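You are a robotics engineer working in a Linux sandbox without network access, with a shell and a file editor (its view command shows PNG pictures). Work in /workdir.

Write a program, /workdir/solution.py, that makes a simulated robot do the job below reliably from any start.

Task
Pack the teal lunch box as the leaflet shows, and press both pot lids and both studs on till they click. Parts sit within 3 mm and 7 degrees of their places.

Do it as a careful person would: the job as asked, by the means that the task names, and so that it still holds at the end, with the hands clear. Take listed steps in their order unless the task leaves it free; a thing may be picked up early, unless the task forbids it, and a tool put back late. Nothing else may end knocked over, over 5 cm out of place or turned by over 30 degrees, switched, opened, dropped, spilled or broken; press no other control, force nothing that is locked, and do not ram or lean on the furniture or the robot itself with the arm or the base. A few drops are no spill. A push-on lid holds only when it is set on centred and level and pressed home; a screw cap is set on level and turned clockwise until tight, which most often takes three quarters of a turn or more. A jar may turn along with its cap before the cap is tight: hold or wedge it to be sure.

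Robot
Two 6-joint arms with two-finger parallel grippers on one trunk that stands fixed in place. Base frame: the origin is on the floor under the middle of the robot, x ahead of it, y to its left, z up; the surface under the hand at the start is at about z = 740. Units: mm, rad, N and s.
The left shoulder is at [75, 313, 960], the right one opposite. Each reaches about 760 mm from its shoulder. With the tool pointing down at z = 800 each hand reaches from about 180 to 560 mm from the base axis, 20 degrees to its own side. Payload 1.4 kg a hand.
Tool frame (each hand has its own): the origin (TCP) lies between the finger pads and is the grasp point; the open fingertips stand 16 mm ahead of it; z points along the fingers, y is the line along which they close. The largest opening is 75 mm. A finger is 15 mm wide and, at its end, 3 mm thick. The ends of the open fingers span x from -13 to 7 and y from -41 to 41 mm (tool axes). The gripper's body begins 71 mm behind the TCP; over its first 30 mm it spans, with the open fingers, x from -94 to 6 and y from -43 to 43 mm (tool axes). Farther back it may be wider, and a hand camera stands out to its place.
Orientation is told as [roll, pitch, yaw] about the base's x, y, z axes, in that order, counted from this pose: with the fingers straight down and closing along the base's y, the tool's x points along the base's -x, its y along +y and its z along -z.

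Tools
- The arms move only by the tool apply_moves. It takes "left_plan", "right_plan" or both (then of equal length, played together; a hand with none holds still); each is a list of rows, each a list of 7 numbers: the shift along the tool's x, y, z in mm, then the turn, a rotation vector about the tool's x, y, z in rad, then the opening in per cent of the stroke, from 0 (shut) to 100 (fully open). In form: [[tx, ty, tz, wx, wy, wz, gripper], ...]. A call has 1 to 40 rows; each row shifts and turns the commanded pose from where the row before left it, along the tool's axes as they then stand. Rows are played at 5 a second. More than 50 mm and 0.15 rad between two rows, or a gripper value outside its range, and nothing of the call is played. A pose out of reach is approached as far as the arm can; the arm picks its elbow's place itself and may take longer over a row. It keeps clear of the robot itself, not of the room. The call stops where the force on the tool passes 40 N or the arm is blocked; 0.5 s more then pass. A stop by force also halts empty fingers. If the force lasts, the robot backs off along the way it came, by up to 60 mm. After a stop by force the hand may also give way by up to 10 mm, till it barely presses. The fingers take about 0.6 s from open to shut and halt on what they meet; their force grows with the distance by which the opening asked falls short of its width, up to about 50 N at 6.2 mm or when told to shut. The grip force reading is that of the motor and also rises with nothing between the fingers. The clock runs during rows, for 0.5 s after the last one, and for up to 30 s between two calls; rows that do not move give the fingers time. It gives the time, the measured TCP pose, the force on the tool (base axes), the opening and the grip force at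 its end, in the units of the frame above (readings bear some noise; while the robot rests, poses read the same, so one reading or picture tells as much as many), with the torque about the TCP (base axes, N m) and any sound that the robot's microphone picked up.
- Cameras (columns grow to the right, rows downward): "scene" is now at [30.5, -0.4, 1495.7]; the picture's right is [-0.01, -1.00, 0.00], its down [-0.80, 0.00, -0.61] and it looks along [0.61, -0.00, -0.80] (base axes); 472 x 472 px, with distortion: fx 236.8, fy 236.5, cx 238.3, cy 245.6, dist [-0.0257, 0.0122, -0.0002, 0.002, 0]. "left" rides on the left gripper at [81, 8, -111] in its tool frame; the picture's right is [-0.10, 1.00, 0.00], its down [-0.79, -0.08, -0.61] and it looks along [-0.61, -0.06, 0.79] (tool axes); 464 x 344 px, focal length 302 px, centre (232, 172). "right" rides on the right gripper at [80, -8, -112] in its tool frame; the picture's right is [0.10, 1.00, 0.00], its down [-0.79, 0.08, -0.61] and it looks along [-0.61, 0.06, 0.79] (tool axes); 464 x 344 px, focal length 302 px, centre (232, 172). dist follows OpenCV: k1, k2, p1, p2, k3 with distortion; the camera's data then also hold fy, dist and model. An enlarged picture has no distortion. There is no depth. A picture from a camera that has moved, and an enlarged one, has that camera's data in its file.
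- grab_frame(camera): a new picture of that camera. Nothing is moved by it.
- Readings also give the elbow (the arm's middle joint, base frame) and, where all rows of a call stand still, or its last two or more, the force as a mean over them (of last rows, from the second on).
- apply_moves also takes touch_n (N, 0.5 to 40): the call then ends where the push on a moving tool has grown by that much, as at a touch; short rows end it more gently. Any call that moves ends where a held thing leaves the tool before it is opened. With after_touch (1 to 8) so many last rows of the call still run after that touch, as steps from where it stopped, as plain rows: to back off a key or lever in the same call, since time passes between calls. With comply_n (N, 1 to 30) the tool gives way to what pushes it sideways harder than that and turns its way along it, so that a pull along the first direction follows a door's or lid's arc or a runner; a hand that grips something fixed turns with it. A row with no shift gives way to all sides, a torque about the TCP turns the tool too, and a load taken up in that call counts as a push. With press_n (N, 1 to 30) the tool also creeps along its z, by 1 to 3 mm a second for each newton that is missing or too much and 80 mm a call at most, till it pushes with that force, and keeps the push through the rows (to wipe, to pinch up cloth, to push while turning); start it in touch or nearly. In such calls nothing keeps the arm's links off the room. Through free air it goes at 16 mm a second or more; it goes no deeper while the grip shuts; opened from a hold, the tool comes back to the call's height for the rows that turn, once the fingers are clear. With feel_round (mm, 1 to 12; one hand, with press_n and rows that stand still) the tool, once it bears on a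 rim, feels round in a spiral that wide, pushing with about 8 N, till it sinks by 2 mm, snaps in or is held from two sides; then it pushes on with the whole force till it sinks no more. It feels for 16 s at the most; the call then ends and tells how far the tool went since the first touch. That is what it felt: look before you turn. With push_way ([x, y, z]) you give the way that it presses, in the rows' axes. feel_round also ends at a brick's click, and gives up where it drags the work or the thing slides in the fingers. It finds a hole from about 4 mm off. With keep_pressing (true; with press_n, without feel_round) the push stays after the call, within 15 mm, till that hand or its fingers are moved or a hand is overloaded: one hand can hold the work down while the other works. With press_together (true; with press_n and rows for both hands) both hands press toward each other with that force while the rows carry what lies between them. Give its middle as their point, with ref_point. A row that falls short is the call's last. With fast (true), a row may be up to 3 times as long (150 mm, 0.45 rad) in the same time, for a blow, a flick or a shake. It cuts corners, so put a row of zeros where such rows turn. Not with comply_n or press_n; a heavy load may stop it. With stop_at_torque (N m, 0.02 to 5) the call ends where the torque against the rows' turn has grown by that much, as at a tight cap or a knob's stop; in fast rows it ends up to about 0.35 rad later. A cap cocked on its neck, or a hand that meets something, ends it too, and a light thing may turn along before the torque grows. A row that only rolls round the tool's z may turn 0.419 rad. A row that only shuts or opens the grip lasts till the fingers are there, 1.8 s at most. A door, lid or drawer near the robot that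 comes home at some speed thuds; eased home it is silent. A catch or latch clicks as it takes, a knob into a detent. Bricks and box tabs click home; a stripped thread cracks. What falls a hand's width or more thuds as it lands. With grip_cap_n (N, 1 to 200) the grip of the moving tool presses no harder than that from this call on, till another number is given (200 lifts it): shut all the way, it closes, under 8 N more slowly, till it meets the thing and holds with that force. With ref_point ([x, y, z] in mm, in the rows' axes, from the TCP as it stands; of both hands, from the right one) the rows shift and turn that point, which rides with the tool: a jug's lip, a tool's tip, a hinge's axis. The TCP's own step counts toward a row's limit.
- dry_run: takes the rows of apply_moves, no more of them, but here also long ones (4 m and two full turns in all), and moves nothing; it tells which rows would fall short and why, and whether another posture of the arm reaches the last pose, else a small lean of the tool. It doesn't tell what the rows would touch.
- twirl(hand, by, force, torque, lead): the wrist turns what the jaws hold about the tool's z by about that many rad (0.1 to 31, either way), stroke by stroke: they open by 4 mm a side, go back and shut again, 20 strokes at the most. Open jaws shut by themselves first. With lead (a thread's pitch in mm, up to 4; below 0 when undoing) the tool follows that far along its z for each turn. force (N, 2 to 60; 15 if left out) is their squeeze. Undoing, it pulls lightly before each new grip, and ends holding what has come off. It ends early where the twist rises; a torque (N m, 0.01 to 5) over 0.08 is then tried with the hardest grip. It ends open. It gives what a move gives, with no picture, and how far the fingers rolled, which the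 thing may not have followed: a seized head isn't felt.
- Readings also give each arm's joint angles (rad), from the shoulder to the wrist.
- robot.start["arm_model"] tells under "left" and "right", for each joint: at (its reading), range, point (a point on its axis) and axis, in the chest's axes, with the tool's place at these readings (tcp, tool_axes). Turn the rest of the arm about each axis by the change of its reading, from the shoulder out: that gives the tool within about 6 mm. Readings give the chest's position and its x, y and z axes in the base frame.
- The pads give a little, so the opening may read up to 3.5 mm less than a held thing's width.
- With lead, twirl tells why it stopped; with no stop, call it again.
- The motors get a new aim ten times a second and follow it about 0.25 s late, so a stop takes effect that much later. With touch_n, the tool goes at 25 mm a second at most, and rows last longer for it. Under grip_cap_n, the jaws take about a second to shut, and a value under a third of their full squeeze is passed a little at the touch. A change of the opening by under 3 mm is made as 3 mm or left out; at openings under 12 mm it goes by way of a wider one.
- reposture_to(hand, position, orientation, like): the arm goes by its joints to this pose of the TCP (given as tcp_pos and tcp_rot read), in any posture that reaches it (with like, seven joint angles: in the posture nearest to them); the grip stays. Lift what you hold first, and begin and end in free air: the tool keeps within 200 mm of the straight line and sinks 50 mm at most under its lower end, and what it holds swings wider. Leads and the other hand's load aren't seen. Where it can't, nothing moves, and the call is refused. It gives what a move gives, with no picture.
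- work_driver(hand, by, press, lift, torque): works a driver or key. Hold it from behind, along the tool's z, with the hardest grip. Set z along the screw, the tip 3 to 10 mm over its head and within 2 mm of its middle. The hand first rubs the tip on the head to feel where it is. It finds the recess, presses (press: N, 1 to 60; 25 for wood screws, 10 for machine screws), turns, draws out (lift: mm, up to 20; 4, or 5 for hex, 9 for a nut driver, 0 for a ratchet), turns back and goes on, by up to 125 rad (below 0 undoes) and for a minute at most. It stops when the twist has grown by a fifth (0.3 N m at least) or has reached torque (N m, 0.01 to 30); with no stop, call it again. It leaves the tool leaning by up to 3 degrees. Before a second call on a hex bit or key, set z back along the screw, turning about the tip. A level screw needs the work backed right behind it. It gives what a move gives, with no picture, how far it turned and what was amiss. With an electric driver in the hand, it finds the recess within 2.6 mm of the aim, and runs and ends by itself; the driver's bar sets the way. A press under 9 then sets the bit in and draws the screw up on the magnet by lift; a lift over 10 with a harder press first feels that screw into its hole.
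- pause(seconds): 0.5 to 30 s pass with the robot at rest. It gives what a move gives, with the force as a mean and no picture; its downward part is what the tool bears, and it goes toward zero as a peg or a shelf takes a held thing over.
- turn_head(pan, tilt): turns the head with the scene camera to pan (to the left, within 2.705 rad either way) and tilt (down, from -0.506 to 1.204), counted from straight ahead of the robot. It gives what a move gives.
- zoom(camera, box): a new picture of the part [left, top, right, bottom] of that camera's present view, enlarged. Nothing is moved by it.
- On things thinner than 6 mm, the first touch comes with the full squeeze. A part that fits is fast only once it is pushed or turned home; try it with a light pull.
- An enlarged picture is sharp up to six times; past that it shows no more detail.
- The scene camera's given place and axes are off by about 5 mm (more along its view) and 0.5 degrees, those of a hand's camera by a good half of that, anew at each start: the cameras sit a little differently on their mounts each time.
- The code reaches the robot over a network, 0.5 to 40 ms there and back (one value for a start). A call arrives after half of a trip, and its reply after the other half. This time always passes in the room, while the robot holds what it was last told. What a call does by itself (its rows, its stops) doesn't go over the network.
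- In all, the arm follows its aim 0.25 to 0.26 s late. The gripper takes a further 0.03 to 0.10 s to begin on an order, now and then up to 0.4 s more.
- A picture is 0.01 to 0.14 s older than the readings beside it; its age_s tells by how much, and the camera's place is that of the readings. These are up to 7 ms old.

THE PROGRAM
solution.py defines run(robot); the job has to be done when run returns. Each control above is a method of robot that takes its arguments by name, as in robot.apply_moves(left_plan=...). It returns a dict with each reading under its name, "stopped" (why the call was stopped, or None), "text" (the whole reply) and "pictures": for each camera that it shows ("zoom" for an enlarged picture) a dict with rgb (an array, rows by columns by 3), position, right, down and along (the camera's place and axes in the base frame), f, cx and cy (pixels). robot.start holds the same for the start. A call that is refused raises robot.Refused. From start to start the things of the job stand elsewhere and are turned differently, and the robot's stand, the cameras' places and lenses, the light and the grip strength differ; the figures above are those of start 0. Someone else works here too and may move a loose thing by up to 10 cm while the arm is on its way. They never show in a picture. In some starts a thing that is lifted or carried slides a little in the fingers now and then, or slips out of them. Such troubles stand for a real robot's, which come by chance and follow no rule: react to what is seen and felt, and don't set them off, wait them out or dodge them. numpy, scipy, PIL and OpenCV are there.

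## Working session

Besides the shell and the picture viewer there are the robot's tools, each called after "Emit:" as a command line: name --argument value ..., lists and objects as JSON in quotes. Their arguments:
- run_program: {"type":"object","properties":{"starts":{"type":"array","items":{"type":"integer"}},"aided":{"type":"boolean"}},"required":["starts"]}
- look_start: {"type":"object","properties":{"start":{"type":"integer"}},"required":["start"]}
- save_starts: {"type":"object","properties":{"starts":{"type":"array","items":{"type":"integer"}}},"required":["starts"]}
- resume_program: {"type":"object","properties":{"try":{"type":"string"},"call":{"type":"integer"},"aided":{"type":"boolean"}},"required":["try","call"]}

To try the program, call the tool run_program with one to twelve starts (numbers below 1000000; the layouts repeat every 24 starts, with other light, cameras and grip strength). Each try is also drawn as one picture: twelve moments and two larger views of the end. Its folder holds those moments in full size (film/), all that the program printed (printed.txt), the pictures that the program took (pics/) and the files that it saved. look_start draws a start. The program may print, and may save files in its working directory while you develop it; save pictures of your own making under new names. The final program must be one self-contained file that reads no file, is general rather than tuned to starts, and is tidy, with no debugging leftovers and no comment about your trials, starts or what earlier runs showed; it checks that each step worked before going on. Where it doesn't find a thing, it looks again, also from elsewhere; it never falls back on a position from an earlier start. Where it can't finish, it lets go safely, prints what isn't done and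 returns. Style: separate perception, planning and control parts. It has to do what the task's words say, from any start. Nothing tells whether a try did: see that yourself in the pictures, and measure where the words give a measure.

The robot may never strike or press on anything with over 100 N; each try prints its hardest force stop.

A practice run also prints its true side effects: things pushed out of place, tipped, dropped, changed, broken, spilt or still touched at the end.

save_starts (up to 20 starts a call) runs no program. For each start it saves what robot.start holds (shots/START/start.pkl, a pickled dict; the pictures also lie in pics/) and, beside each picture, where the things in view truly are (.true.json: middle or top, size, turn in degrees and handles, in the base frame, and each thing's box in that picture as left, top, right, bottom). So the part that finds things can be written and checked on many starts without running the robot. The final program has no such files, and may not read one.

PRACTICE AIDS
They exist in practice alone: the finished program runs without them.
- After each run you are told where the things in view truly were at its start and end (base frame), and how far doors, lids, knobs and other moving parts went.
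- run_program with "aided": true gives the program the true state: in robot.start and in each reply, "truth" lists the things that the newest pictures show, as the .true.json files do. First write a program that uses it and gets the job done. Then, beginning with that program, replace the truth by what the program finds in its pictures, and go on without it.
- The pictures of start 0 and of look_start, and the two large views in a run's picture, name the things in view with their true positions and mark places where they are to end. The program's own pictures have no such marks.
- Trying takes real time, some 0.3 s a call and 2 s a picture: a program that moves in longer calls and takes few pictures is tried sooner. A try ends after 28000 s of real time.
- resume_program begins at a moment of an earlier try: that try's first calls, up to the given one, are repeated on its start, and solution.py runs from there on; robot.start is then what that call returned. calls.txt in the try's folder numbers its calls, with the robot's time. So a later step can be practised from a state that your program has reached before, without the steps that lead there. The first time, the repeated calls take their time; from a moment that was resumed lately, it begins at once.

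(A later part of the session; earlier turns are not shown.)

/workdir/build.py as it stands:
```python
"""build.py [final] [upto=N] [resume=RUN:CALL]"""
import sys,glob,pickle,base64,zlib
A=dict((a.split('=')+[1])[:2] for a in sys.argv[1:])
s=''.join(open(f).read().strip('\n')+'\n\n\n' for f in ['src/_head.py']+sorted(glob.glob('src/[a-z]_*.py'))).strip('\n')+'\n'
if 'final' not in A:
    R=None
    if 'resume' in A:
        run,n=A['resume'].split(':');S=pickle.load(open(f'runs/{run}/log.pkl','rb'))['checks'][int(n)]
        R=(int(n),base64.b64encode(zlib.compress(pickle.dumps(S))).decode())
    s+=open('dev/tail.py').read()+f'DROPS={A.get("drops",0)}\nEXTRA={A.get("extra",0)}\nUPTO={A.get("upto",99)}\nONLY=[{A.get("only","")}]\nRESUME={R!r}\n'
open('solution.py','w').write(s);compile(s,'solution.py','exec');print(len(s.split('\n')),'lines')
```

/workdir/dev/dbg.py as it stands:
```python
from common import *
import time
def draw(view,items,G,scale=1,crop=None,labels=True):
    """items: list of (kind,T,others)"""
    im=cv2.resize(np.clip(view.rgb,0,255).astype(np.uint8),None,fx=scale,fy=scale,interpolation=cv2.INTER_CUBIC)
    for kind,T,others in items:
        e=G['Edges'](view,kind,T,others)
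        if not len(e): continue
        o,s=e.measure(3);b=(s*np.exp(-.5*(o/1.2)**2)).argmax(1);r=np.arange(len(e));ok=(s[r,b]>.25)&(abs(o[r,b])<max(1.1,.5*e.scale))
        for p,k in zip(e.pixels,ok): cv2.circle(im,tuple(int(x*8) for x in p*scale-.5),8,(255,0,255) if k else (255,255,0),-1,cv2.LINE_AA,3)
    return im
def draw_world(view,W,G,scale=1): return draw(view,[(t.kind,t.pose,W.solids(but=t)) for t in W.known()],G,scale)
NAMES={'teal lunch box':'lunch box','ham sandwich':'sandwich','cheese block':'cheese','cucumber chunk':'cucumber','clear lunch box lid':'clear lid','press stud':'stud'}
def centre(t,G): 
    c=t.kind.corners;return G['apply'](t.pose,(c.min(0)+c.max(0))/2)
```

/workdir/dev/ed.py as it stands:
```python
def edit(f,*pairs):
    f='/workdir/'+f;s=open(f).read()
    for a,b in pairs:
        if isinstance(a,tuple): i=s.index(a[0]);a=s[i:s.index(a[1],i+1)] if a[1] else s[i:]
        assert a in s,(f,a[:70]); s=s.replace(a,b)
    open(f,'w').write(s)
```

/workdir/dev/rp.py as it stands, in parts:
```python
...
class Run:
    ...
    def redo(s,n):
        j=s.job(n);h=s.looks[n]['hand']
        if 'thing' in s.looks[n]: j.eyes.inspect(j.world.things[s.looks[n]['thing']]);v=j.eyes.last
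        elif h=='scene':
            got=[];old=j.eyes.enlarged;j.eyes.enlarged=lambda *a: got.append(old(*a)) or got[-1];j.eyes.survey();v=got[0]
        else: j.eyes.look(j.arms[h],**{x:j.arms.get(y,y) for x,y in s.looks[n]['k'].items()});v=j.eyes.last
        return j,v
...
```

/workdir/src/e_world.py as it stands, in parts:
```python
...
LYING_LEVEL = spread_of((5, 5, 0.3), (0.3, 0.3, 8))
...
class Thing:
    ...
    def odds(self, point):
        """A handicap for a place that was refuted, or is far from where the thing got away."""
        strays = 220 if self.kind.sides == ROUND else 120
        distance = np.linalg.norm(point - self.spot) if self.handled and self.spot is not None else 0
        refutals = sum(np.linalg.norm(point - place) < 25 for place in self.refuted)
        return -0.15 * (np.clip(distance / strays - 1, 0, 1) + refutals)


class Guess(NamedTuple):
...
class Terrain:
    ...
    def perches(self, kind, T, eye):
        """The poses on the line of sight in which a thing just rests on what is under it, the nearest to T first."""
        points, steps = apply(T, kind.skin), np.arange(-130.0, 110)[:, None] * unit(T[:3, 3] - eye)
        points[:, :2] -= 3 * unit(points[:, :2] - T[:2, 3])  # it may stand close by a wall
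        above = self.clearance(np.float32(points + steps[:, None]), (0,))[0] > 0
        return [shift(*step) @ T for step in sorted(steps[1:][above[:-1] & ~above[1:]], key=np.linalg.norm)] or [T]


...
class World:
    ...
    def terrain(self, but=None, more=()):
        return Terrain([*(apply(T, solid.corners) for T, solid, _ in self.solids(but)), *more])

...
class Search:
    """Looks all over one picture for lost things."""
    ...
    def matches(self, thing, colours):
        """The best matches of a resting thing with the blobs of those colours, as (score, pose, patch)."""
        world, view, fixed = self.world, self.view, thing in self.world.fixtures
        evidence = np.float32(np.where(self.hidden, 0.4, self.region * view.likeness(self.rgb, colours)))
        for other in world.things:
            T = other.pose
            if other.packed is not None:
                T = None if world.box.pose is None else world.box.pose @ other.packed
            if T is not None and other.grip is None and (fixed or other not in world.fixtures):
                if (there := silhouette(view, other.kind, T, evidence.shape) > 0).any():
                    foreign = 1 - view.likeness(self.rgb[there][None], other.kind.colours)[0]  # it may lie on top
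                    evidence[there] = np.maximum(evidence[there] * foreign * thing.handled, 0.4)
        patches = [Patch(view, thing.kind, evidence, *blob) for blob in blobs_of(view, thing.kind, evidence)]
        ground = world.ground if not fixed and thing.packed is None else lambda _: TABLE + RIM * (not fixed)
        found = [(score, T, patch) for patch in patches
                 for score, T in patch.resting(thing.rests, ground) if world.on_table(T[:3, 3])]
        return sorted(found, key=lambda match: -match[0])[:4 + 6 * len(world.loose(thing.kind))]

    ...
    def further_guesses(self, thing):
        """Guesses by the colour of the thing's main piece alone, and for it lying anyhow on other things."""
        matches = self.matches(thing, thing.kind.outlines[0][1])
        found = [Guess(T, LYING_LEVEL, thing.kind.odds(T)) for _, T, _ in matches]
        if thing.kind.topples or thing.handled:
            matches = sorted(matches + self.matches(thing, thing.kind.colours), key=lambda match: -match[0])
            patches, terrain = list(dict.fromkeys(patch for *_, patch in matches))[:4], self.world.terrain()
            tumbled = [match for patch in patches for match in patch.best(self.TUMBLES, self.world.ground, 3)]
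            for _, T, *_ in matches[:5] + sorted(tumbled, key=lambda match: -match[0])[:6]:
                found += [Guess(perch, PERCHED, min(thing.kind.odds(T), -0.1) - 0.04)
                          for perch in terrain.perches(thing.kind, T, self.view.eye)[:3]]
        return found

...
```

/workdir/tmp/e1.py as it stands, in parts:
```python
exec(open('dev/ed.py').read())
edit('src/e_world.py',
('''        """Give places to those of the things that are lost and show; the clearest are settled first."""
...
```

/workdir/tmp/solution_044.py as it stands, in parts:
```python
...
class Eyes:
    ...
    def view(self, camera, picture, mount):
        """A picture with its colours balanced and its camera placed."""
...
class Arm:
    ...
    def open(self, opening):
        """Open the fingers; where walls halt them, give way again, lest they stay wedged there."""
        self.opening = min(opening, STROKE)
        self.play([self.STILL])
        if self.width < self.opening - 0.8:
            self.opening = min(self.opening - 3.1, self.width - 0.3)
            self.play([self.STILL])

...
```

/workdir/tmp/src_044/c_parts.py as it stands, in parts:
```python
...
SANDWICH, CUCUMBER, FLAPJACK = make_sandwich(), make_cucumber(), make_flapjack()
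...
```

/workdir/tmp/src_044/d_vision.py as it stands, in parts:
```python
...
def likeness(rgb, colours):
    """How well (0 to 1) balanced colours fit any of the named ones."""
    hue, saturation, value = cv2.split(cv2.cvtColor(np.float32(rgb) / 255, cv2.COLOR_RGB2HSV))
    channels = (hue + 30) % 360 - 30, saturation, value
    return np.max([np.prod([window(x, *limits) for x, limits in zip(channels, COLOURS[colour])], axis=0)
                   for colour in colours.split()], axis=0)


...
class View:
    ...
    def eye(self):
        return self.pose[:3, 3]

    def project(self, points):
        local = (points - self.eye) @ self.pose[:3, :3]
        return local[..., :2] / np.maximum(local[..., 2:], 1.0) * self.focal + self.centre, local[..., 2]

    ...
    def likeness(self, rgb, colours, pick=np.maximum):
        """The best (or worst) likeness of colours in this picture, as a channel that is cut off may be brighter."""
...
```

```bash
cd /workdir; dev/sum.sh 045_start208 045_start200 045_start202 045_start207; grep -n -A45 "^== 8 flap" runs/045_start208/trace.txt | cut -c1-260 | head -90
```

```text
#### 045_start208
{search [('fooboa', array([468., 482., 740.]))]} {search [('lidboa', array([ 473., -150.,  738.]))] cam2.1/0.3 lunbox:86d3 fooboa:57d4 lidboa:85} ## 0 divider @38: l w60 L4 ok(-0.9,0.1) ## 1 divider @64: l w60 L13 ok(-0.3,-0.1) ## 2 divider @91: l w60 L20 ok(-0.1,0.3) ## 3 ice pack @120: l w15 L38 s4/0 ok(0.9,1.2) ## 4 sandwich @148: l w52 L0 {search [('san0', array([270., 199., 763.]))]} OFF(2.1,-2.0) ## 4 sandwich @169: l w52 L7 {search [('san0', array([492., 238., 768.]))]} ok(1.2,0.2) ## 5 sandwich @189: l w52 L48 {search [('san1', array([551., 664., 769.]))]} OFF(-0.7,4.3,a7.1) ## 5 sandwich @213: l w52 L0 {search [('san1', array([425.,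 239., 768.]))]} ok(0.1,-1.6) ## 6 cheese @234: l w48 L7 {search [('che', array([366., 436., 772.]))]} OFF(-2.2,-1.8) ## 6 cheese @262: l w32 L0 VIA {search [('che', array([408., 158., 767.]))]} ## 6 cheese @281: l w48 L7 {search [('che', array([279., 135., 762.]))]} OFF(-1.7,-1.6) ## 6 cheese @306: l w48 L0 {search [('che', array([408., 157., 766.]))]} ok(-0.7,0.2) ## 7 cucumber @330: l w35 L45 {search [('cuc', array([673., 468., 762.]))]} ok(-0.8,-1.4) ## 8 flapjack @359: l w48 L15 {search [('fla', array([400., 359., 772.]))]} {TROUBLE the left arm was stopped: TEST: the held thing left the tool} {search [('fla', array([485., 233., 818.]))]} {RECOVERED fla [485. 233. 818.] 32 ERR[-4.7 -2.4  7.6] tilt 32/0} ## 8 flapjack @380: l w48 L33 VIA {search [('fla', array([736.,  92., 756.]))]} ## 8 flapjack @382: {search [('fla', None)]} {TROUBLE the flapjack cannot be taken where it lies} {search [('fla', None)]} {lost: ['fla'] 18.3s} ## 8 flapjack @395: {search [('fla', None)]} {lost: ['fla'] 17.8s} {SCOUT ['fla']} {search [('fla', None)]} {search [('fla', None)]} {search [('fla', None)]} {search [('fla', array([703., 747., 761.]))]} {search [('fla', None)]} {TROUBLE the flapjack cannot be taken where it lies} {search [('fla', None)]} {lost: ['fla'] 18.1s} ## 8 flapjack @424: {search [('fla', array([484., 232., 819.]))]} l w32 L60 VIA ## 8 flapjack @434: l w43 L48 VIA {search [('fla', None)]} {search [('fla', None)]} ## 8 flapjack @438: {search [('fla', None)]} {lost: ['fla'] 17.9s} {SCOUT ['fla']} {search [('fla', None)]} {search [('fla', None)]} {search [('fla', None)]} {search [('fla', None)]} {search [('fla', None)]} {search [('fla', None)]} {search [('fla', None)]} {search [('fla', None)]} {search [('fla', None)]} {search [('fla', None)]} {search [('fla', None)]} {search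 [('fla', None)]} {search [('fla', None)]} {TROUBLE no flapjack is found} {search [('fla', array([484., 232., 819.]))]} ## 8 flapjack @485: l w32 L60 VIA ## 8 flapjack @487: l w48 L26 VIA {search [('fla', array([489., 235., 813.]))]} {GIVE UP flapjack} ## 9 red pot @490: l w52 L0 ok(0.3,0.7) ## 10 yellow pot @517: l w52 L0 {TROUBLE the left arm was stopped: TEST: the held thing left the tool} {search [('yelpot', array([404., 240., 816.]))]} {RECOVERED yelpot [404. 240. 816.] 4 ERR[-1.3 -0.1  0.6] tilt 4/91} ## 10 yellow pot @538: r w52 L54 ok(-0.4,0.6) {time 952.5 cpu 384}
#### 045_start200
{search [('fooboa', array([473., 368., 746.]))]} {search [('lidboa', array([ 470., -262.,  750.]))] cam6.6/0.4 lunbox:88d5 fooboa:80d5 lidboa:96d5} ## 0 divider @37: l w60 L5 ok(-0.6,-0.1) ## 1 divider @64: l w60 L13 ok(-0.3,0.4) ## 2 divider @91: l w60 L19 ok(-0.3,0.2) ## 3 ice pack @120: l w15 L23 ok(0.2,0.0) ## 4 sandwich @145: l w52 L7 {search [('san0', array([383., 431., 773.]))]} ok(0.5,-0.2) ## 5 sandwich @168: l w52 L38 VIA {search [('san1', array([178., 312., 763.]))]} ## 5 sandwich @188: l w52 L0 {search [('san1', array([259., 291., 763.]))]} {TROUBLE the left arm was stopped: stopped in row 1 (left hand): the held thing left the tool; the commanded pose is now the measured one} {search [('san1', array([257., 289., 763.]))]} {RECOVERED san1 [257. 289. 763.] 0 ERR[1.  2.  0.2] tilt 0/0} ## 5 sandwich @207: l w52 L0 {search [('san1', array([256., 289., 763.]))]} ok(-1.0,0.5) ## 6 cheese @232: l w48 L0 {search [('che', array([314., 177., 762.]))]} ok(-0.8,1.0) ## 7 cucumber @261: l w35 L38 {search [('cuc', array([650., 325., 762.]))]} ok(-0.5,-0.9) ## 8 flapjack @288: l w48 L15 {search [('fla', array([398., 254., 772.]))]} {TROUBLE the left arm was stopped: TEST: the held thing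 left the tool} {search [('fla', array([484., 133., 817.]))]} {RECOVERED fla [484. 133. 817.] 27 ERR[-3.8 -0.5  6.4] tilt 27/0} ## 8 flapjack @309: l w48 L30 VIA {search [('fla', array([487., 133., 812.]))]} ## 8 flapjack @311: l w48 L13 {search [('fla', array([486., 133., 813.]))]} ok(-0.7,1.0) ## 9 red pot @334: l w52 L0 ok(-0.6,0.6) ## 10 yellow pot @358: l w52 L22 {search [('yelpot', None)]} {search [('yelpot', array([482., 339., 770.]))]} ## 10 yellow pot @362: l w52 L19 ok(-0.1,0.1) {time 513.3 cpu 120}
#### 045_start202
{search [('fooboa', array([561., 331., 736.]))]} {search [('lidboa', array([ 542., -303.,  733.]))] cam2.4/0.3 lunbox:84d4 fooboa:58d4 lidboa:88d3} ## 0 divider @36: l w60 L14 X X X X ok(-0.5,0.9) ## 1 divider @82: l w60 L27 ok(-0.5,0.4) ## 2 divider @112: l w60 L35 X ok(-0.5,0.7) ## 3 ice pack @154: l w15 L15 ok(1.2,0.8) ## 4 sandwich @181: l w52 L22 ## 4 sandwich @183: l w52 L22 {search [('san1', array([413., 371., 768.]))]} ## 4 sandwich @185: l w52 L23 {search [('san0', array([330., 129., 763.]))]} ok(-1.4,0.6) ## 5 sandwich @214: l w52 L13 {search [('san1', array([415., 371., 767.]))]} ok(0.2,0.6) ## 6 cheese @242: l w48 L15 {search [('che', array([360., 270., 762.]))]} ok(-0.9,-0.0) ## 7 cucumber @271: l w35 L22 {search [('cuc', array([545., 436., 772.]))]} {TROUBLE the left arm was stopped: TEST: the held thing left the tool} {search [('cuc', array([554.,  96., 813.]))]} {RECOVERED cuc [554.  96. 813.] 2 ERR[ 0.6 -0.5  1.3] tilt 2/0} ## 7 cucumber @295: l w35 L23 {search [('cuc', array([554.,  97., 813.]))]} ok(-0.6,-0.2) ## 8 flapjack @319: l w48 L38 {search [('fla', array([482., 208., 772.]))]} {TROUBLE the left arm was stopped: TEST: the held thing left the tool} {search [('fla', array([554.,  86., 814.]))]} {RECOVERED fla [554.  86. 814.]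 5 ERR[-1.  -1.   2.9] tilt 5/0} ## 8 flapjack @341: l w48 L38 {search [('fla', array([555.,  87., 813.]))]} ok(0.6,0.4) ## 9 red pot @371: l w52 L22 ok(0.2,0.2) ## 10 yellow pot @400: l w52 L38 {TROUBLE the left arm was stopped: TEST: the held thing left the tool} {search [('yelpot', array([574.,   5., 816.]))]} {RECOVERED yelpot [574.   5. 816.] 2 ERR[-2.6 -0.9  7.8] tilt 2/0} ## 10 yellow pot @421: r w52 L38 {TROUBLE the right arm was stopped: stopped in row 5 (right hand): the held thing left the tool; the commanded pose is now the measured one} {search [('yelpot', array([567., -61., 765.]))]} {RECOVERED yelpot [567. -61. 765.] 11 ERR[ 5.9  0.3 -5.7] tilt 11/19} ## 10 yellow pot @443: r w52 L27 {search [('yelpot', array([564., -56., 765.]))]} ## 10 yellow pot @445: r w52 L41 slid#458[-2.2,0.0,-8.4,0.1,6.2,-0.2] ## 10 yellow pot @466: l w52 L1 VIA ## 10 yellow pot @485: r w52 L37 X ok(0.9,1.1) {time 653.5 cpu 112}
#### 045_start207
{search [('fooboa', array([488., 375., 734.]))]} {search [('lidboa', array([ 490., -253.,  735.]))] cam8.9/0.3 lunbox:85d5 fooboa:59d4 lidboa:92d4} ## 0 divider @38: l w60 L4 ok(0.0,-0.2) ## 1 divider @65: l w60 L12 ok(0.0,-0.0) ## 2 divider @93: l w60 L20 X X ok(-0.0,0.1) ## 3 ice pack @128: l w15 L22 s4/0 slid#140[2.5,0.6,-4.5,0.4,2.1,0.1] X insFAIL slid#153[-3.5,-0.3,0.7,-0.3,-8.6,0.3] X insFAIL slid#163[-2.1,-0.2,0.8,0.0,-5.1,0.2] X insFAIL slid#176[-1.6,-0.2,0.6,-0.2,-4.5,0.5] ## 3 ice pack @183: l w15 L23 ok(0.0,0.2) ## 4 sandwich @209: l w52 L0 {search [('san0', array([267., 167., 763.]))]} ok(-1.5,0.5) ## 5 sandwich @235: l w52 L27 {search [('san1', array([625., 306., 769.]))]} ok(0.3,0.1) ## 6 cheese @258: l w48 L0 {search [('che', array([374., 396., 772.]))]} ok(0.2,-0.2) ## 7 cucumber @283: l w35 L14 {search [('cuc', array([464.,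 497., 772.]))]} {TROUBLE the left arm was stopped: TEST: the held thing left the tool} {search [('cuc', array([494., 125., 813.]))]} {RECOVERED cuc [494. 125. 813.] 2 ERR[0.6 0.3 1.1] tilt 2/0} ## 7 cucumber @305: l w35 L14 {search [('cuc', array([494., 126., 814.]))]} ok(0.3,-1.1) ## 8 flapjack @327: l w48 L23 {search [('fla', array([411., 257., 772.]))]} {TROUBLE the left arm was stopped: TEST: the held thing left the tool} {search [('fla', None)]} {lost: ['fla'] 20.6s} {RECOVERED fla None [([497.0, 139.0, 811.0], 0)]} ## 8 flapjack @348: {search [('fla', None)]} {lost: ['fla'] 20.8s} {SCOUT ['fla']} {search [('fla', None)]} {search [('fla', None)]} {search [('fla', None)]} {search [('fla', None)]} {search [('fla', None)]} {search [('fla', array([499., 139., 813.]))]} l w48 L14 {search [('fla', array([499., 139., 814.]))]} ok(-0.5,0.1) ## 9 red pot @391: l w52 L1 ok(-0.4,-0.3) ## 10 yellow pot @415: l w52 L22 {TROUBLE the left arm was stopped: TEST: the held thing left the tool} {search [('yelpot', array([523.,  54., 808.]))]} {RECOVERED yelpot [523.  54. 808.] 1 ERR[-0.1 -0.1  0.5] tilt 1/0} ## 10 yellow pot @436: l w52 L22 ok(-0.7,-0.2) {time 662.4 cpu 178}
188:== 8 flapjack @359 t=469.8
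189-  take fla left at [400. 360. 772.] w48 lean15 skew0/0 cost2.0 
190-  look#361 l cam1.0/0.1 lunbox:64 fooboa:58d2 fla:76 yelpot:68
191-   search [('fla', array([400., 359., 772.]))]
192-   #364 480.0s {'grip_cap_n': 3.5} w 46.0 g 5.2 F [0.6, 0.3, 1.0]  
193-  look#368 l held[True 69/69 [-0.3  0.  -0.8 -0.1  0.   0.2]] cam0.1/0.1 lunbox:64 fooboa:63 yelpot:61 ERR[-0.8 -0.1  1. ] tilt 0/0
194-   #369 486.1s {} w 55.4 g 0.0 F [-0.8, -0.6, 0.4] STOP TEST: the held thing left the tool 
195-  TROUBLE the left arm was stopped: TEST: the held thing left the tool
196-  survey#373 cam0.1/0.0 lunbox:54 fooboa:75 lidboa:68d5 clelid:86d2 redpot:81 yelpot:67d2 redpotlid:92 yelpotlid:91 stu0:92 stu1:90
197-   search [('fla', array([485., 233., 818.]))]
198-   lost: [] 10.6s
199-  RECOVERED fla [485. 233. 818.] 32 ERR[-4.7 -2.4  7.6] tilt 32/0 
200:== 8 flapjack @380 t=494.0
201-  take fla left at [485. 233. 818.] w48 lean33 skew0/0 cost11.1 VIA
202-  look#382 l cam1.2/0.3 lunbox:46n140 fla:49n71 fooboa:61
203-   search [('fla', array([736.,  92., 756.]))]
204:== 8 flapjack @382 t=509.5
205-  TOW fla [736.  92. 756.]
206-  confirm fla [736.  92. 756.]
207-  look#384 l cam0.3/0.3 lidboa:62 fla:10n66
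208-   search [('fla', None)]
209-  REFUTED fla None
210-  TROUBLE the flapjack cannot be taken where it lies
211-  survey#388 cam0.0/0.0 lunbox:55 fooboa:75 lidboa:68 clelid:86 redpot:80 yelpot:68 redpotlid:92 yelpotlid:91 stu0:90 stu1:90
212-   search [('fla', None)]
213-   lost: ['fla'] 18.3s
214:== 8 flapjack @395 t=530.8
215-  survey#396 cam0.0/0.0 lunbox:54 fooboa:75 lidboa:68 clelid:86 redpot:80 yelpot:68 redpotlid:93 yelpotlid:91 stu0:90 stu1:90
216-   search [('fla', None)]
217-   lost: ['fla'] 17.8s
218-  SCOUT ['fla']
219-  look#405 l cam1.2/0.3 lunbox:51 fooboa:64 (1.3s)
220-   search [('fla', None)]
221-  look#407 l cam0.7/0.1 fooboa:88 redpot:57
222-   search [('fla', None)]
223-  look#409 l cam0.6/0.2 fooboa:88 redpot:61 yelpot:58
224-   search [('fla', None)]
225-  look#411 l cam0.6/0.2 fooboa:76 yelpot:85
226-   search [('fla', array([703., 747., 761.]))]
227-  TOW fla [703. 747. 761.]
228-  confirm fla [703. 747. 761.]
229-  look#413 l cam0.0/0.0 fooboa:46n24 fla:2n69
230-   search [('fla', None)]
231-  REFUTED fla None
232-  TROUBLE the flapjack cannot be taken where it lies
233-  survey#417 cam0.0/0.0 lunbox:54 fooboa:75 lidboa:68 clelid:87 redpot:79 yelpot:67 redpotlid:93 yelpotlid:91 stu0:90 stu1:90
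234-   search [('fla', None)]
235-   lost: ['fla'] 18.1s
236:== 8 flapjack @424 t=616.3
237-  survey#425 cam0.0/0.0 lunbox:54 fooboa:75 lidboa:68 clelid:87 redpot:80 yelpot:69 redpotlid:92 yelpotlid:91 stu0:90 stu1:90
238-   search [('fla', array([484., 232., 819.]))]
239-   lost: [] 18.7s
240-  take fla left at [484. 232. 819.] w32 lean60 skew0/0 cost11.1 VIA
241-  look#434 l cam2.4/0.2 lunbox:48n193 fla:57d18 (1.1s)
242:== 8 flapjack @434 t=658.3
243-  take fla left at [494. 237. 804.] w43 lean48 skew0/0 cost11.9 VIA
244-  look#436 l cam0.3/0.4 lunbox:59 fla:17n40
245-   search [('fla', None)]
246-  look#438 l cam0.6/0.1 lunbox:54 fooboa:64 (1.3s)
247-   search [('fla', None)]
248:== 8 flapjack @438 t=674.5
249-  survey#440 cam0.0/0.0 lunbox:54 fooboa:75 lidboa:68 clelid:87 redpot:81 yelpot:70 redpotlid:92 yelpotlid:91 stu0:90 stu1:90
250-   search [('fla', None)]
251-   lost: ['fla'] 17.9s
252-  SCOUT ['fla']
253-  look#449 l cam0.5/0.1 lunbox:55 fooboa:65 (1.3s)
254-   search [('fla', None)]
255-  look#451 l cam0.6/0.1 fooboa:90 redpot:58
256-   search [('fla', None)]
257-  look#453 l cam0.3/0.1 fooboa:89 redpot:58 yelpot:61
258-   search [('fla', None)]
259-  look#455 l cam0.7/0.2 fooboa:74 yelpot:86
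260-   search [('fla', None)]
261-  look#457 l cam0.1/0.1 fooboa:85
262-   search [('fla', None)]
263-  look#459 l cam0.3/0.2 lunbox:51 fooboa:66 yelpot:68 (1.1s)
264-   search [('fla', None)]
265-  look#461 l cam0.3/0.2 lunbox:25n116 fooboa:60
266-   search [('fla', None)]
267-  look#463 l cam0.2/0.2 lidboa:82
268-   search [('fla', None)]
269-  look#465 l cam0.7/0.3 lunbox:68 lidboa:92d2 redpotlid:90
270-   search [('fla', None)]
271-  look#467 l cam0.7/0.1 lunbox:62 lidboa:47n48 clelid:76 redpotlid:84
272-   search [('fla', None)]
273-  look#470 r cam3.2/0.3 stu1:86 yelpotlid:83
274-   search [('fla', None)]
275-  look#472 r cam2.6/0.3 lidboa:81 clelid:81 yelpotlid:83
276-   search [('fla', None)]
277-  look#474 r cam2.6/0.4 lidboa:41n57 clelid:77 stu0:91
```

```bash
cd /workdir; ls -ld --time-style=full-iso tmp/solution_044.py runs/044_start20*/film.png runs/045*/film.png | awk '{print $7,$9}'; grep -h "survey#" runs/045_start207/trace.txt runs/045_start200/trace.txt | cut -c1-20 | tr '\n' ' '
python3 - <<'E'
exec(open('dev/ed.py').read())
edit('src/e_world.py',('''            for _, T, *_ in matches[:5] + sorted(''','''            found += [Guess(perch, LYING_LEVEL, thing.kind.odds(T) - 0.03) for _, T, _ in matches[:8] if thing.handled
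                      for perch in terrain.perches(thing.kind, T, self.view.eye)[:3] if perch[2, 3] > T[2, 3] + 20]
            for _, T, *_ in matches[:5] + sorted('''))
E
cd dev; (python3 sv4.py 045_start208:373 FLAPJACK .45 > ../tmp/o1.txt &  python3 sv4.py 045_start207:341 FLAPJACK .4 > ../tmp/o2.txt; wait); cat ../tmp/o1.txt; echo; cat ../tmp/o2.txt
```

```text
00:00:00.000000000 runs/044_start200/film.png
00:00:00.000000000 runs/044_start201/film.png
00:00:00.000000000 runs/044_start202/film.png
00:00:00.000000000 runs/044_start203/film.png
00:00:00.000000000 runs/044_start204/film.png
00:00:00.000000000 runs/044_start205/film.png
00:00:00.000000000 runs/044_start206/film.png
00:00:00.000000000 runs/044_start207/film.png
00:00:00.000000000 runs/044_start208/film.png
00:00:00.000000000 runs/044_start209/film.png
00:00:00.000000000 runs/045_start200/film.png
00:00:00.000000000 runs/045_start202/film.png
00:00:00.000000000 runs/045_start207/film.png
00:00:00.000000000 runs/045_start208/film.png
18:56:41.410685173 tmp/solution_044.py
  survey#5   survey#27 cam0.4/0   survey#298 cam0.1/   survey#341 cam0.1/   survey#349 cam0.1/   survey#429 cam0.0/   survey#4   survey#26 cam0.3/0   survey#200 cam0.0/   survey#302 cam0.1/ 4 LYING_LEVEL [495. 241. 806.] -> [494. 239. 806.] up [-0.  1. -0.] yaw 92 q 0.54 n 70
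4 LYING_ANYHOW [495. 241. 806.] -> [491. 237. 810.] up [ 0.   1.  -0.2] yaw 93 q 0.59 n 65
4 LYING_LEVEL [490. 236. 811.] -> [489. 235. 811.] up [-0.  0.  1.] yaw 90 q 0.84 n 68
4 PERCHED [ 712. -113.  756.] -> [ 713. -113.  759.] up [-0.1  1.   0. ] yaw -3 q 0.46 n 67
4 PERCHED [495. 241. 806.] -> [489. 236. 812.] up [ 0.1  1.  -0.3] yaw 93 q 0.56 n 63
4 PERCHED [ 560. -319.  772.] -> [ 561. -319.  772.] up [-0.5  0.6 -0.6] yaw -43 q 0.50 n 63
4 PERCHED [486. 235. 817.] -> [485. 233. 818.] up [-0.5 -0.9 -0.3] yaw -71 q 0.81 n 68
4 PERCHED [483. 234. 824.] -> [481. 230. 824.] up [ 0.6 -0.4 -0.7] yaw 119 q 0.54 n 70
4 PERCHED [ 563. -320.  770.] -> [ 559. -320.  770.] up [0.4 0.8 0.5] yaw 11 q 0.49 n 64
4 PERCHED [ 701. -111.  770.] -> [ 704. -112.  768.] up [ 1.  -0.2 -0.1] yaw 20 q 0.47 n 68
[array([489., 235., 811.])]

4 PERCHED [497. 138. 818.] -> [497. 138. 817.] up [ 0.  -0.7 -0.7] yaw 88 q 0.54 n 67
[None]
```

```bash
cd /workdir/dev; cat > t207.py <<'E'
from rp import *
import rp
R=Run('045_start207');old=Search.matches
def m(s,thing,colours):
    r=old(s,thing,colours)
    if thing.kind is FLAPJACK: print(colours,[(round(sc,2),T[:3,3].round().tolist(),T[2,:3].round().tolist()) for sc,T,_ in r])
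    return r
Search.matches=m; Search.seek=lambda s,*a:(0.0,np.eye(4),None)
j,v=R.redo(341)
c=v.project(np.array([497,139,811.]))[0].astype(int); im=np.uint8(v.rgb.clip(0,255))[c[1]-70:c[1]+70,c[0]-90:c[0]+90]
e=np.uint8(255*v.likeness(cv2.GaussianBlur(v.rgb,(0,0),.7),'brown'))[c[1]-70:c[1]+70,c[0]-90:c[0]+90]
cv2.imwrite('/workdir/tmp/a.png',cv2.resize(np.hstack([im[:,:,::-1],np.dstack([e]*3)]),None,fx=3,fy=3,interpolation=cv2.INTER_CUBIC))
E
python3 t207.py
```

```text
brown [(0.54, [375.0, 659.0, 764.0], [-1.0, 0.0, 0.0]), (0.54, [375.0, 659.0, 764.0], [-1.0, 0.0, 0.0]), (0.53, [375.0, 658.0, 762.0], [0.0, 0.0, 1.0]), (0.53, [375.0, 658.0, 762.0], [0.0, 0.0, -1.0]), (0.52, [218.0, 660.0, 762.0], [0.0, 0.0, 1.0]), (0.52, [218.0, 660.0, 762.0], [0.0, 0.0, -1.0]), (0.51, [220.0, 659.0, 764.0], [-1.0, 0.0, 0.0]), (0.51, [220.0, 659.0, 764.0], [-1.0, 0.0, 0.0]), (0.5, [523.0, 147.0, 766.0], [0.0, 0.0, 1.0]), (0.5, [523.0, 147.0, 766.0], [0.0, 0.0, -1.0])]
brown crumb [(0.54, [375.0, 659.0, 764.0], [-1.0, 0.0, 0.0]), (0.54, [375.0, 659.0, 764.0], [-1.0, 0.0, 0.0]), (0.53, [375.0, 658.0, 762.0], [0.0, 0.0, 1.0]), (0.53, [375.0, 658.0, 762.0], [0.0, 0.0, -1.0]), (0.52, [537.0, 150.0, 760.0], [0.0, 1.0, 0.0]), (0.52, [537.0, 150.0, 760.0], [0.0, 1.0, 0.0]), (0.52, [218.0, 660.0, 762.0], [0.0, 0.0, 1.0]), (0.52, [218.0, 660.0, 762.0], [0.0, 0.0, -1.0]), (0.51, [530.0, 152.0, 768.0], [-1.0, 0.0, 0.0]), (0.51, [530.0, 152.0, 768.0], [-1.0, 0.0, 0.0])]
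brown [(0.54, [375.0, 659.0, 764.0], [-1.0, 0.0, 0.0]), (0.54, [375.0, 659.0, 764.0], [-1.0, 0.0, 0.0]), (0.53, [375.0, 658.0, 762.0], [0.0, 0.0, 1.0]), (0.53, [375.0, 658.0, 762.0], [0.0, 0.0, -1.0]), (0.52, [218.0, 660.0, 762.0], [0.0, 0.0, 1.0]), (0.52, [218.0, 660.0, 762.0], [0.0, 0.0, -1.0]), (0.51, [220.0, 659.0, 764.0], [-1.0, 0.0, 0.0]), (0.51, [220.0, 659.0, 764.0], [-1.0, 0.0, 0.0]), (0.5, [523.0, 147.0, 766.0], [0.0, 0.0, 1.0]), (0.5, [523.0, 147.0, 766.0], [0.0, 0.0, -1.0])]
brown crumb [(0.54, [375.0, 659.0, 764.0], [-1.0, 0.0, 0.0]), (0.54, [375.0, 659.0, 764.0], [-1.0, 0.0, 0.0]), (0.53, [375.0, 658.0, 762.0], [0.0, 0.0, 1.0]), (0.53, [375.0, 658.0, 762.0], [0.0, 0.0, -1.0]), (0.52, [537.0, 150.0, 760.0], [0.0, 1.0, 0.0]), (0.52, [537.0, 150.0, 760.0], [0.0, 1.0, 0.0]), (0.52, [218.0, 660.0, 762.0], [0.0, 0.0, 1.0]), (0.52, [218.0, 660.0, 762.0], [0.0, 0.0, -1.0]), (0.51, [530.0, 152.0, 768.0], [-1.0, 0.0, 0.0]), (0.51, [530.0, 152.0, 768.0], [-1.0, 0.0, 0.0])]
brown [(0.54, [375.0, 659.0, 764.0], [-1.0, 0.0, 0.0]), (0.54, [375.0, 659.0, 764.0], [-1.0, 0.0, 0.0]), (0.53, [375.0, 658.0, 762.0], [0.0, 0.0, 1.0]), (0.53, [375.0, 658.0, 762.0], [0.0, 0.0, -1.0]), (0.52, [218.0, 660.0, 762.0], [0.0, 0.0, 1.0]), (0.52, [218.0, 660.0, 762.0], [0.0, 0.0, -1.0]), (0.51, [220.0, 659.0, 764.0], [-1.0, 0.0, 0.0]), (0.51, [220.0, 659.0, 764.0], [-1.0, 0.0, 0.0]), (0.5, [523.0, 147.0, 766.0], [0.0, 0.0, 1.0]), (0.5, [523.0, 147.0, 766.0], [0.0, 0.0, -1.0])]
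```

View /workdir/tmp/a.png

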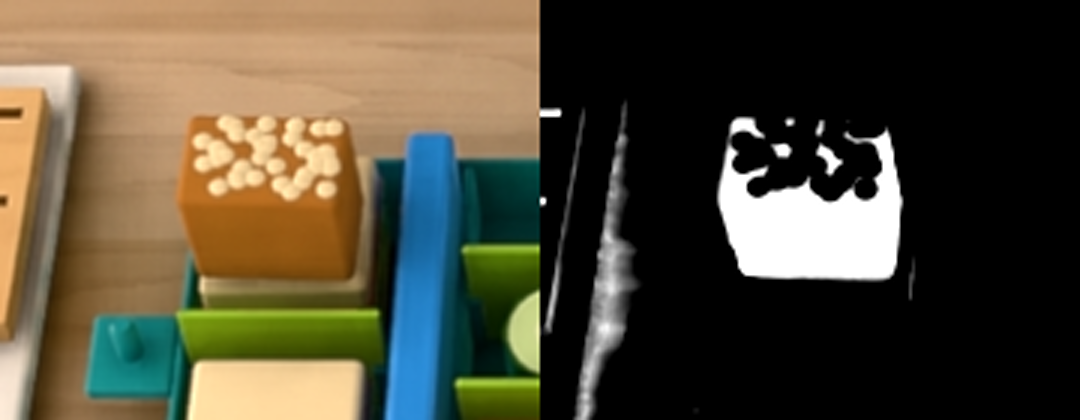

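```bash
cd /workdir; python3 - <<'E'
exec(open('dev/ed.py').read())
edit('src/e_world.py',('''        found = [(score, T, patch) for patch in patches
''','''        found = [(score + thing.odds(T[:3, 3]), T, patch) for patch in patches
'''))
E
diff -r tmp/src_044 src; cd dev
(python3 sv4.py 045_start207:341 FLAPJACK .5 > ../tmp/o1.txt &  python3 sv4.py 045_start200:302 FLAPJACK .6 > ../tmp/o2.txt; wait); cat ../tmp/o1.txt; echo; cat ../tmp/o2.txt; head -c 600 ../tmp/drops.txt; cat sv2.py
```

```text
diff -r tmp/src_044/e_world.py src/e_world.py
389c389,390
<         world, hidden, fixed = self.world, self.hidden, thing in self.world.fixtures
---
>         world, view, fixed = self.world, self.view, thing in self.world.fixtures
>         evidence = np.float32(np.where(self.hidden, 0.4, self.region * view.likeness(self.rgb, colours)))
395,397c396,399
<                 hidden = hidden | (silhouette(self.view, other.kind, T, hidden.shape) > 0)
<         evidence = np.float32(np.where(hidden, 0.4, self.region * self.view.likeness(self.rgb, colours)))
<         patches = [Patch(self.view, thing.kind, evidence, *blob) for blob in blobs_of(self.view, thing.kind, evidence)]
---
>                 if (there := silhouette(view, other.kind, T, evidence.shape) > 0).any():
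>                     foreign = 1 - view.likeness(self.rgb[there][None], other.kind.colours)[0]  # it may lie on top
>                     evidence[there] = np.maximum(evidence[there] * foreign * thing.handled, 0.4)
>         patches = [Patch(view, thing.kind, evidence, *blob) for blob in blobs_of(view, thing.kind, evidence)]
399c401
<         found = [(score, T, patch) for patch in patches
---
>         found = [(score + thing.odds(T[:3, 3]), T, patch) for patch in patches
435a438,439
>             found += [Guess(perch, LYING_LEVEL, thing.kind.odds(T) - 0.03) for _, T, _ in matches[:8] if thing.handled
>                       for perch in terrain.perches(thing.kind, T, self.view.eye)[:3] if perch[2, 3] > T[2, 3] + 20]
4 LYING_ANYHOW [505. 140. 806.] -> [502. 139. 810.] up [-0.   1.  -0.2] yaw 93 q 0.56 n 68
4 LYING_ANYHOW [498. 143. 814.] -> [497. 138. 817.] up [-1.  -0.1 -0.1] yaw -36 q 0.66 n 65
4 LYING_LEVEL [501. 139. 812.] -> [500. 139. 812.] up [ 0. -0.  1.] yaw 88 q 0.80 n 67
4 LYING_LEVEL [490. 137. 814.] -> [498. 138. 814.] up [ 0. -0.  1.] yaw 88 q 0.80 n 67
4 PERCHED [505. 140. 806.] -> [502. 139. 810.] up [-0.   1.  -0.2] yaw 93 q 0.51 n 68
4 PERCHED [497. 138. 818.] -> [497. 138. 817.] up [ 0.  -0.7 -0.7] yaw 88 q 0.54 n 67
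4 PERCHED [484. 137. 823.] -> [493. 137. 822.] up [-0.4 -0.8  0.3] yaw 23 q 0.73 n 64
[array([500., 139., 812.])]

4 LYING_ANYHOW [492. 136. 806.] -> [489. 134. 810.] up [ 0.   1.  -0.3] yaw 90 q 0.62 n 68
4 LYING_LEVEL [490. 134. 812.] -> [487. 133. 812.] up [-0.  0.  1.] yaw 87 q 0.82 n 67
4 PERCHED [492. 136. 806.] -> [488. 134. 811.] up [-0.1  1.   0.3] yaw 87 q 0.61 n 64
4 PERCHED [486. 137. 814.] -> [478. 132. 819.] up [-1.   0.3 -0.1] yaw -169 q 0.60 n 68
4 PERCHED [490. 134. 812.] -> [487. 133. 812.] up [-0.  0.  1.] yaw 87 q 0.84 n 67
4 PERCHED [485. 132. 817.] -> [484. 133. 817.] up [-0.3 -0.9 -0.3] yaw -80 q 0.86 n 67
[array([487., 133., 812.])]
025_start25:125 025_start25:169 025_start25:302 025_start25:533 025_start25:806 025_start27:130 025_start27:179 025_start27:338 025_start27:390 025_start32:129 025_start32:269 025_start32:517 025_start33:293 025_start33:586 025_start33:639 025_start33:759 """sv2.py RUN[:n]... : redo a survey (first one by default), compare with truth"""
from rp import *
import time
for a in sys.argv[1:]:
    if '=' in a or a in('v','show'): continue
    name,_,n=a.partition(':');R=Run(name);n=int(n) if n else min(k for k in R.looks if R.looks[k]['hand']=='scene')
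    t0=time.process_time();j,v=R.redo(n);dt=time.process_time()-t0;W=j.world
    truth={}
    for k in range(n,j.robot.n+1):
        for u in R.calls[k].get('truth') or []: truth[(u['name'],tuple(u['centre']))]=u
    j.robot.truth=list(truth.values());out=[]
    for t in W.loose():
        if t.pose is None: out.append(short(t)+':LOST');continue
        e=error(t,t.pose);m=re.search(r'ERR\[(.*)\] tilt (\d+)/(\S+)',e)
        if m and t.kind is not STUD or m and np.linalg.norm(np.array(m[1].split(),float))<40:
            d=np.array(m[1].split(),float);tt=float(m[3]);tilt=np.degrees(np.arccos(np.clip(t.pose[2,2],-1,1)))
            if t.kind.two_way: tilt,tt=min(tilt,180-tilt),min(tt,180-tt)
            if np.linalg.norm(d)>(4.5) or abs(tilt-tt)>5 or 'v' in sys.argv: out.append(f'{short(t)}:{d.round()} {tilt:.0f}/{tt:.0f}')
    print(a,'%.0fs'%dt,' '.join(out),flush=True)
    if 'show' in sys.argv: cv2.imwrite('../tmp/a.png',draw(v,[(t.kind,t.pose,W.solids(but=t)) for t in W.known()],globals(),1)[:,:,::-1])
```

```bash
cd /workdir; cd dev
(timeout 80 python3 sv2.py 025_start25:125 025_start25:169 025_start25:302 025_start25:533 025_start27:130 025_start27:179 025_start27:338 025_start27:390 > ../tmp/o1.txt 2>&1 & timeout 80 python3 sv2.py 045_start200:200 045_start207:298 045_start207:429 025_start32:129 025_start32:269 025_start32:517 025_start33:293 025_start33:586 > ../tmp/o2.txt 2>&1; wait); cat ../tmp/o1.txt ../tmp/o2.txt; cd ..; python3 build.py final; awk 'length>120' solution.py | wc -l; diff tmp/solution_044.py solution.py
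```

```text
025_start25:125 1s icepac:[6. 1. 0.] 0/0 redpot:[ 5. -1.  0.] 1/0 san0:[4. 3. 0.] 0/0 che:[ 2. -0.  2.] 90/0 stu1:[-5.  2.  0.] 0/0
025_start25:169 5s redpot:[ 5. -1.  0.] 1/0 san0:[4. 3. 0.] 0/0 che:[ 2. -0.  2.] 90/0 stu1:[-5.  2.  0.] 0/0
025_start25:302 1s stu1:[-5.  2.  0.] 0/0
025_start25:533 2s stu1:[-4.  2.  0.] 0/0
025_start27:130 4s yelpotlid:[ 1. -3. -4.] 2/0
025_start27:179 19s 
025_start27:338 7s 
025_start27:390 9s 
045_start200:200 13s 
045_start207:298 6s 
045_start207:429 8s 
025_start32:129 4s 
025_start32:269 4s 
025_start32:517 5s 
025_start33:293 24s 
025_start33:586 4s 
2648 lines
0
1305c1305,1306
<         world, hidden, fixed = self.world, self.hidden, thing in self.world.fixtures
---
>         world, view, fixed = self.world, self.view, thing in self.world.fixtures
>         evidence = np.float32(np.where(self.hidden, 0.4, self.region * view.likeness(self.rgb, colours)))
1311,1313c1312,1315
<                 hidden = hidden | (silhouette(self.view, other.kind, T, hidden.shape) > 0)
<         evidence = np.float32(np.where(hidden, 0.4, self.region * self.view.likeness(self.rgb, colours)))
<         patches = [Patch(self.view, thing.kind, evidence, *blob) for blob in blobs_of(self.view, thing.kind, evidence)]
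---
>                 if (there := silhouette(view, other.kind, T, evidence.shape) > 0).any():
>                     foreign = 1 - view.likeness(self.rgb[there][None], other.kind.colours)[0]  # it may lie on top
>                     evidence[there] = np.maximum(evidence[there] * foreign * thing.handled, 0.4)
>         patches = [Patch(view, thing.kind, evidence, *blob) for blob in blobs_of(view, thing.kind, evidence)]
1315c1317
<         found = [(score, T, patch) for patch in patches
---
>         found = [(score + thing.odds(T[:3, 3]), T, patch) for patch in patches
1351a1354,1355
>             found += [Guess(perch, LYING_LEVEL, thing.kind.odds(T) - 0.03) for _, T, _ in matches[:8] if thing.handled
>                       for perch in terrain.perches(thing.kind, T, self.view.eye)[:3] if perch[2, 3] > T[2, 3] + 20]
```

```bash
cd /workdir; cp solution.py tmp/solution_046.py; cp -r src tmp/src_046; md5sum solution.py
```

```text
8670cd455ce78036c17358cb92167ba2  solution.py
```

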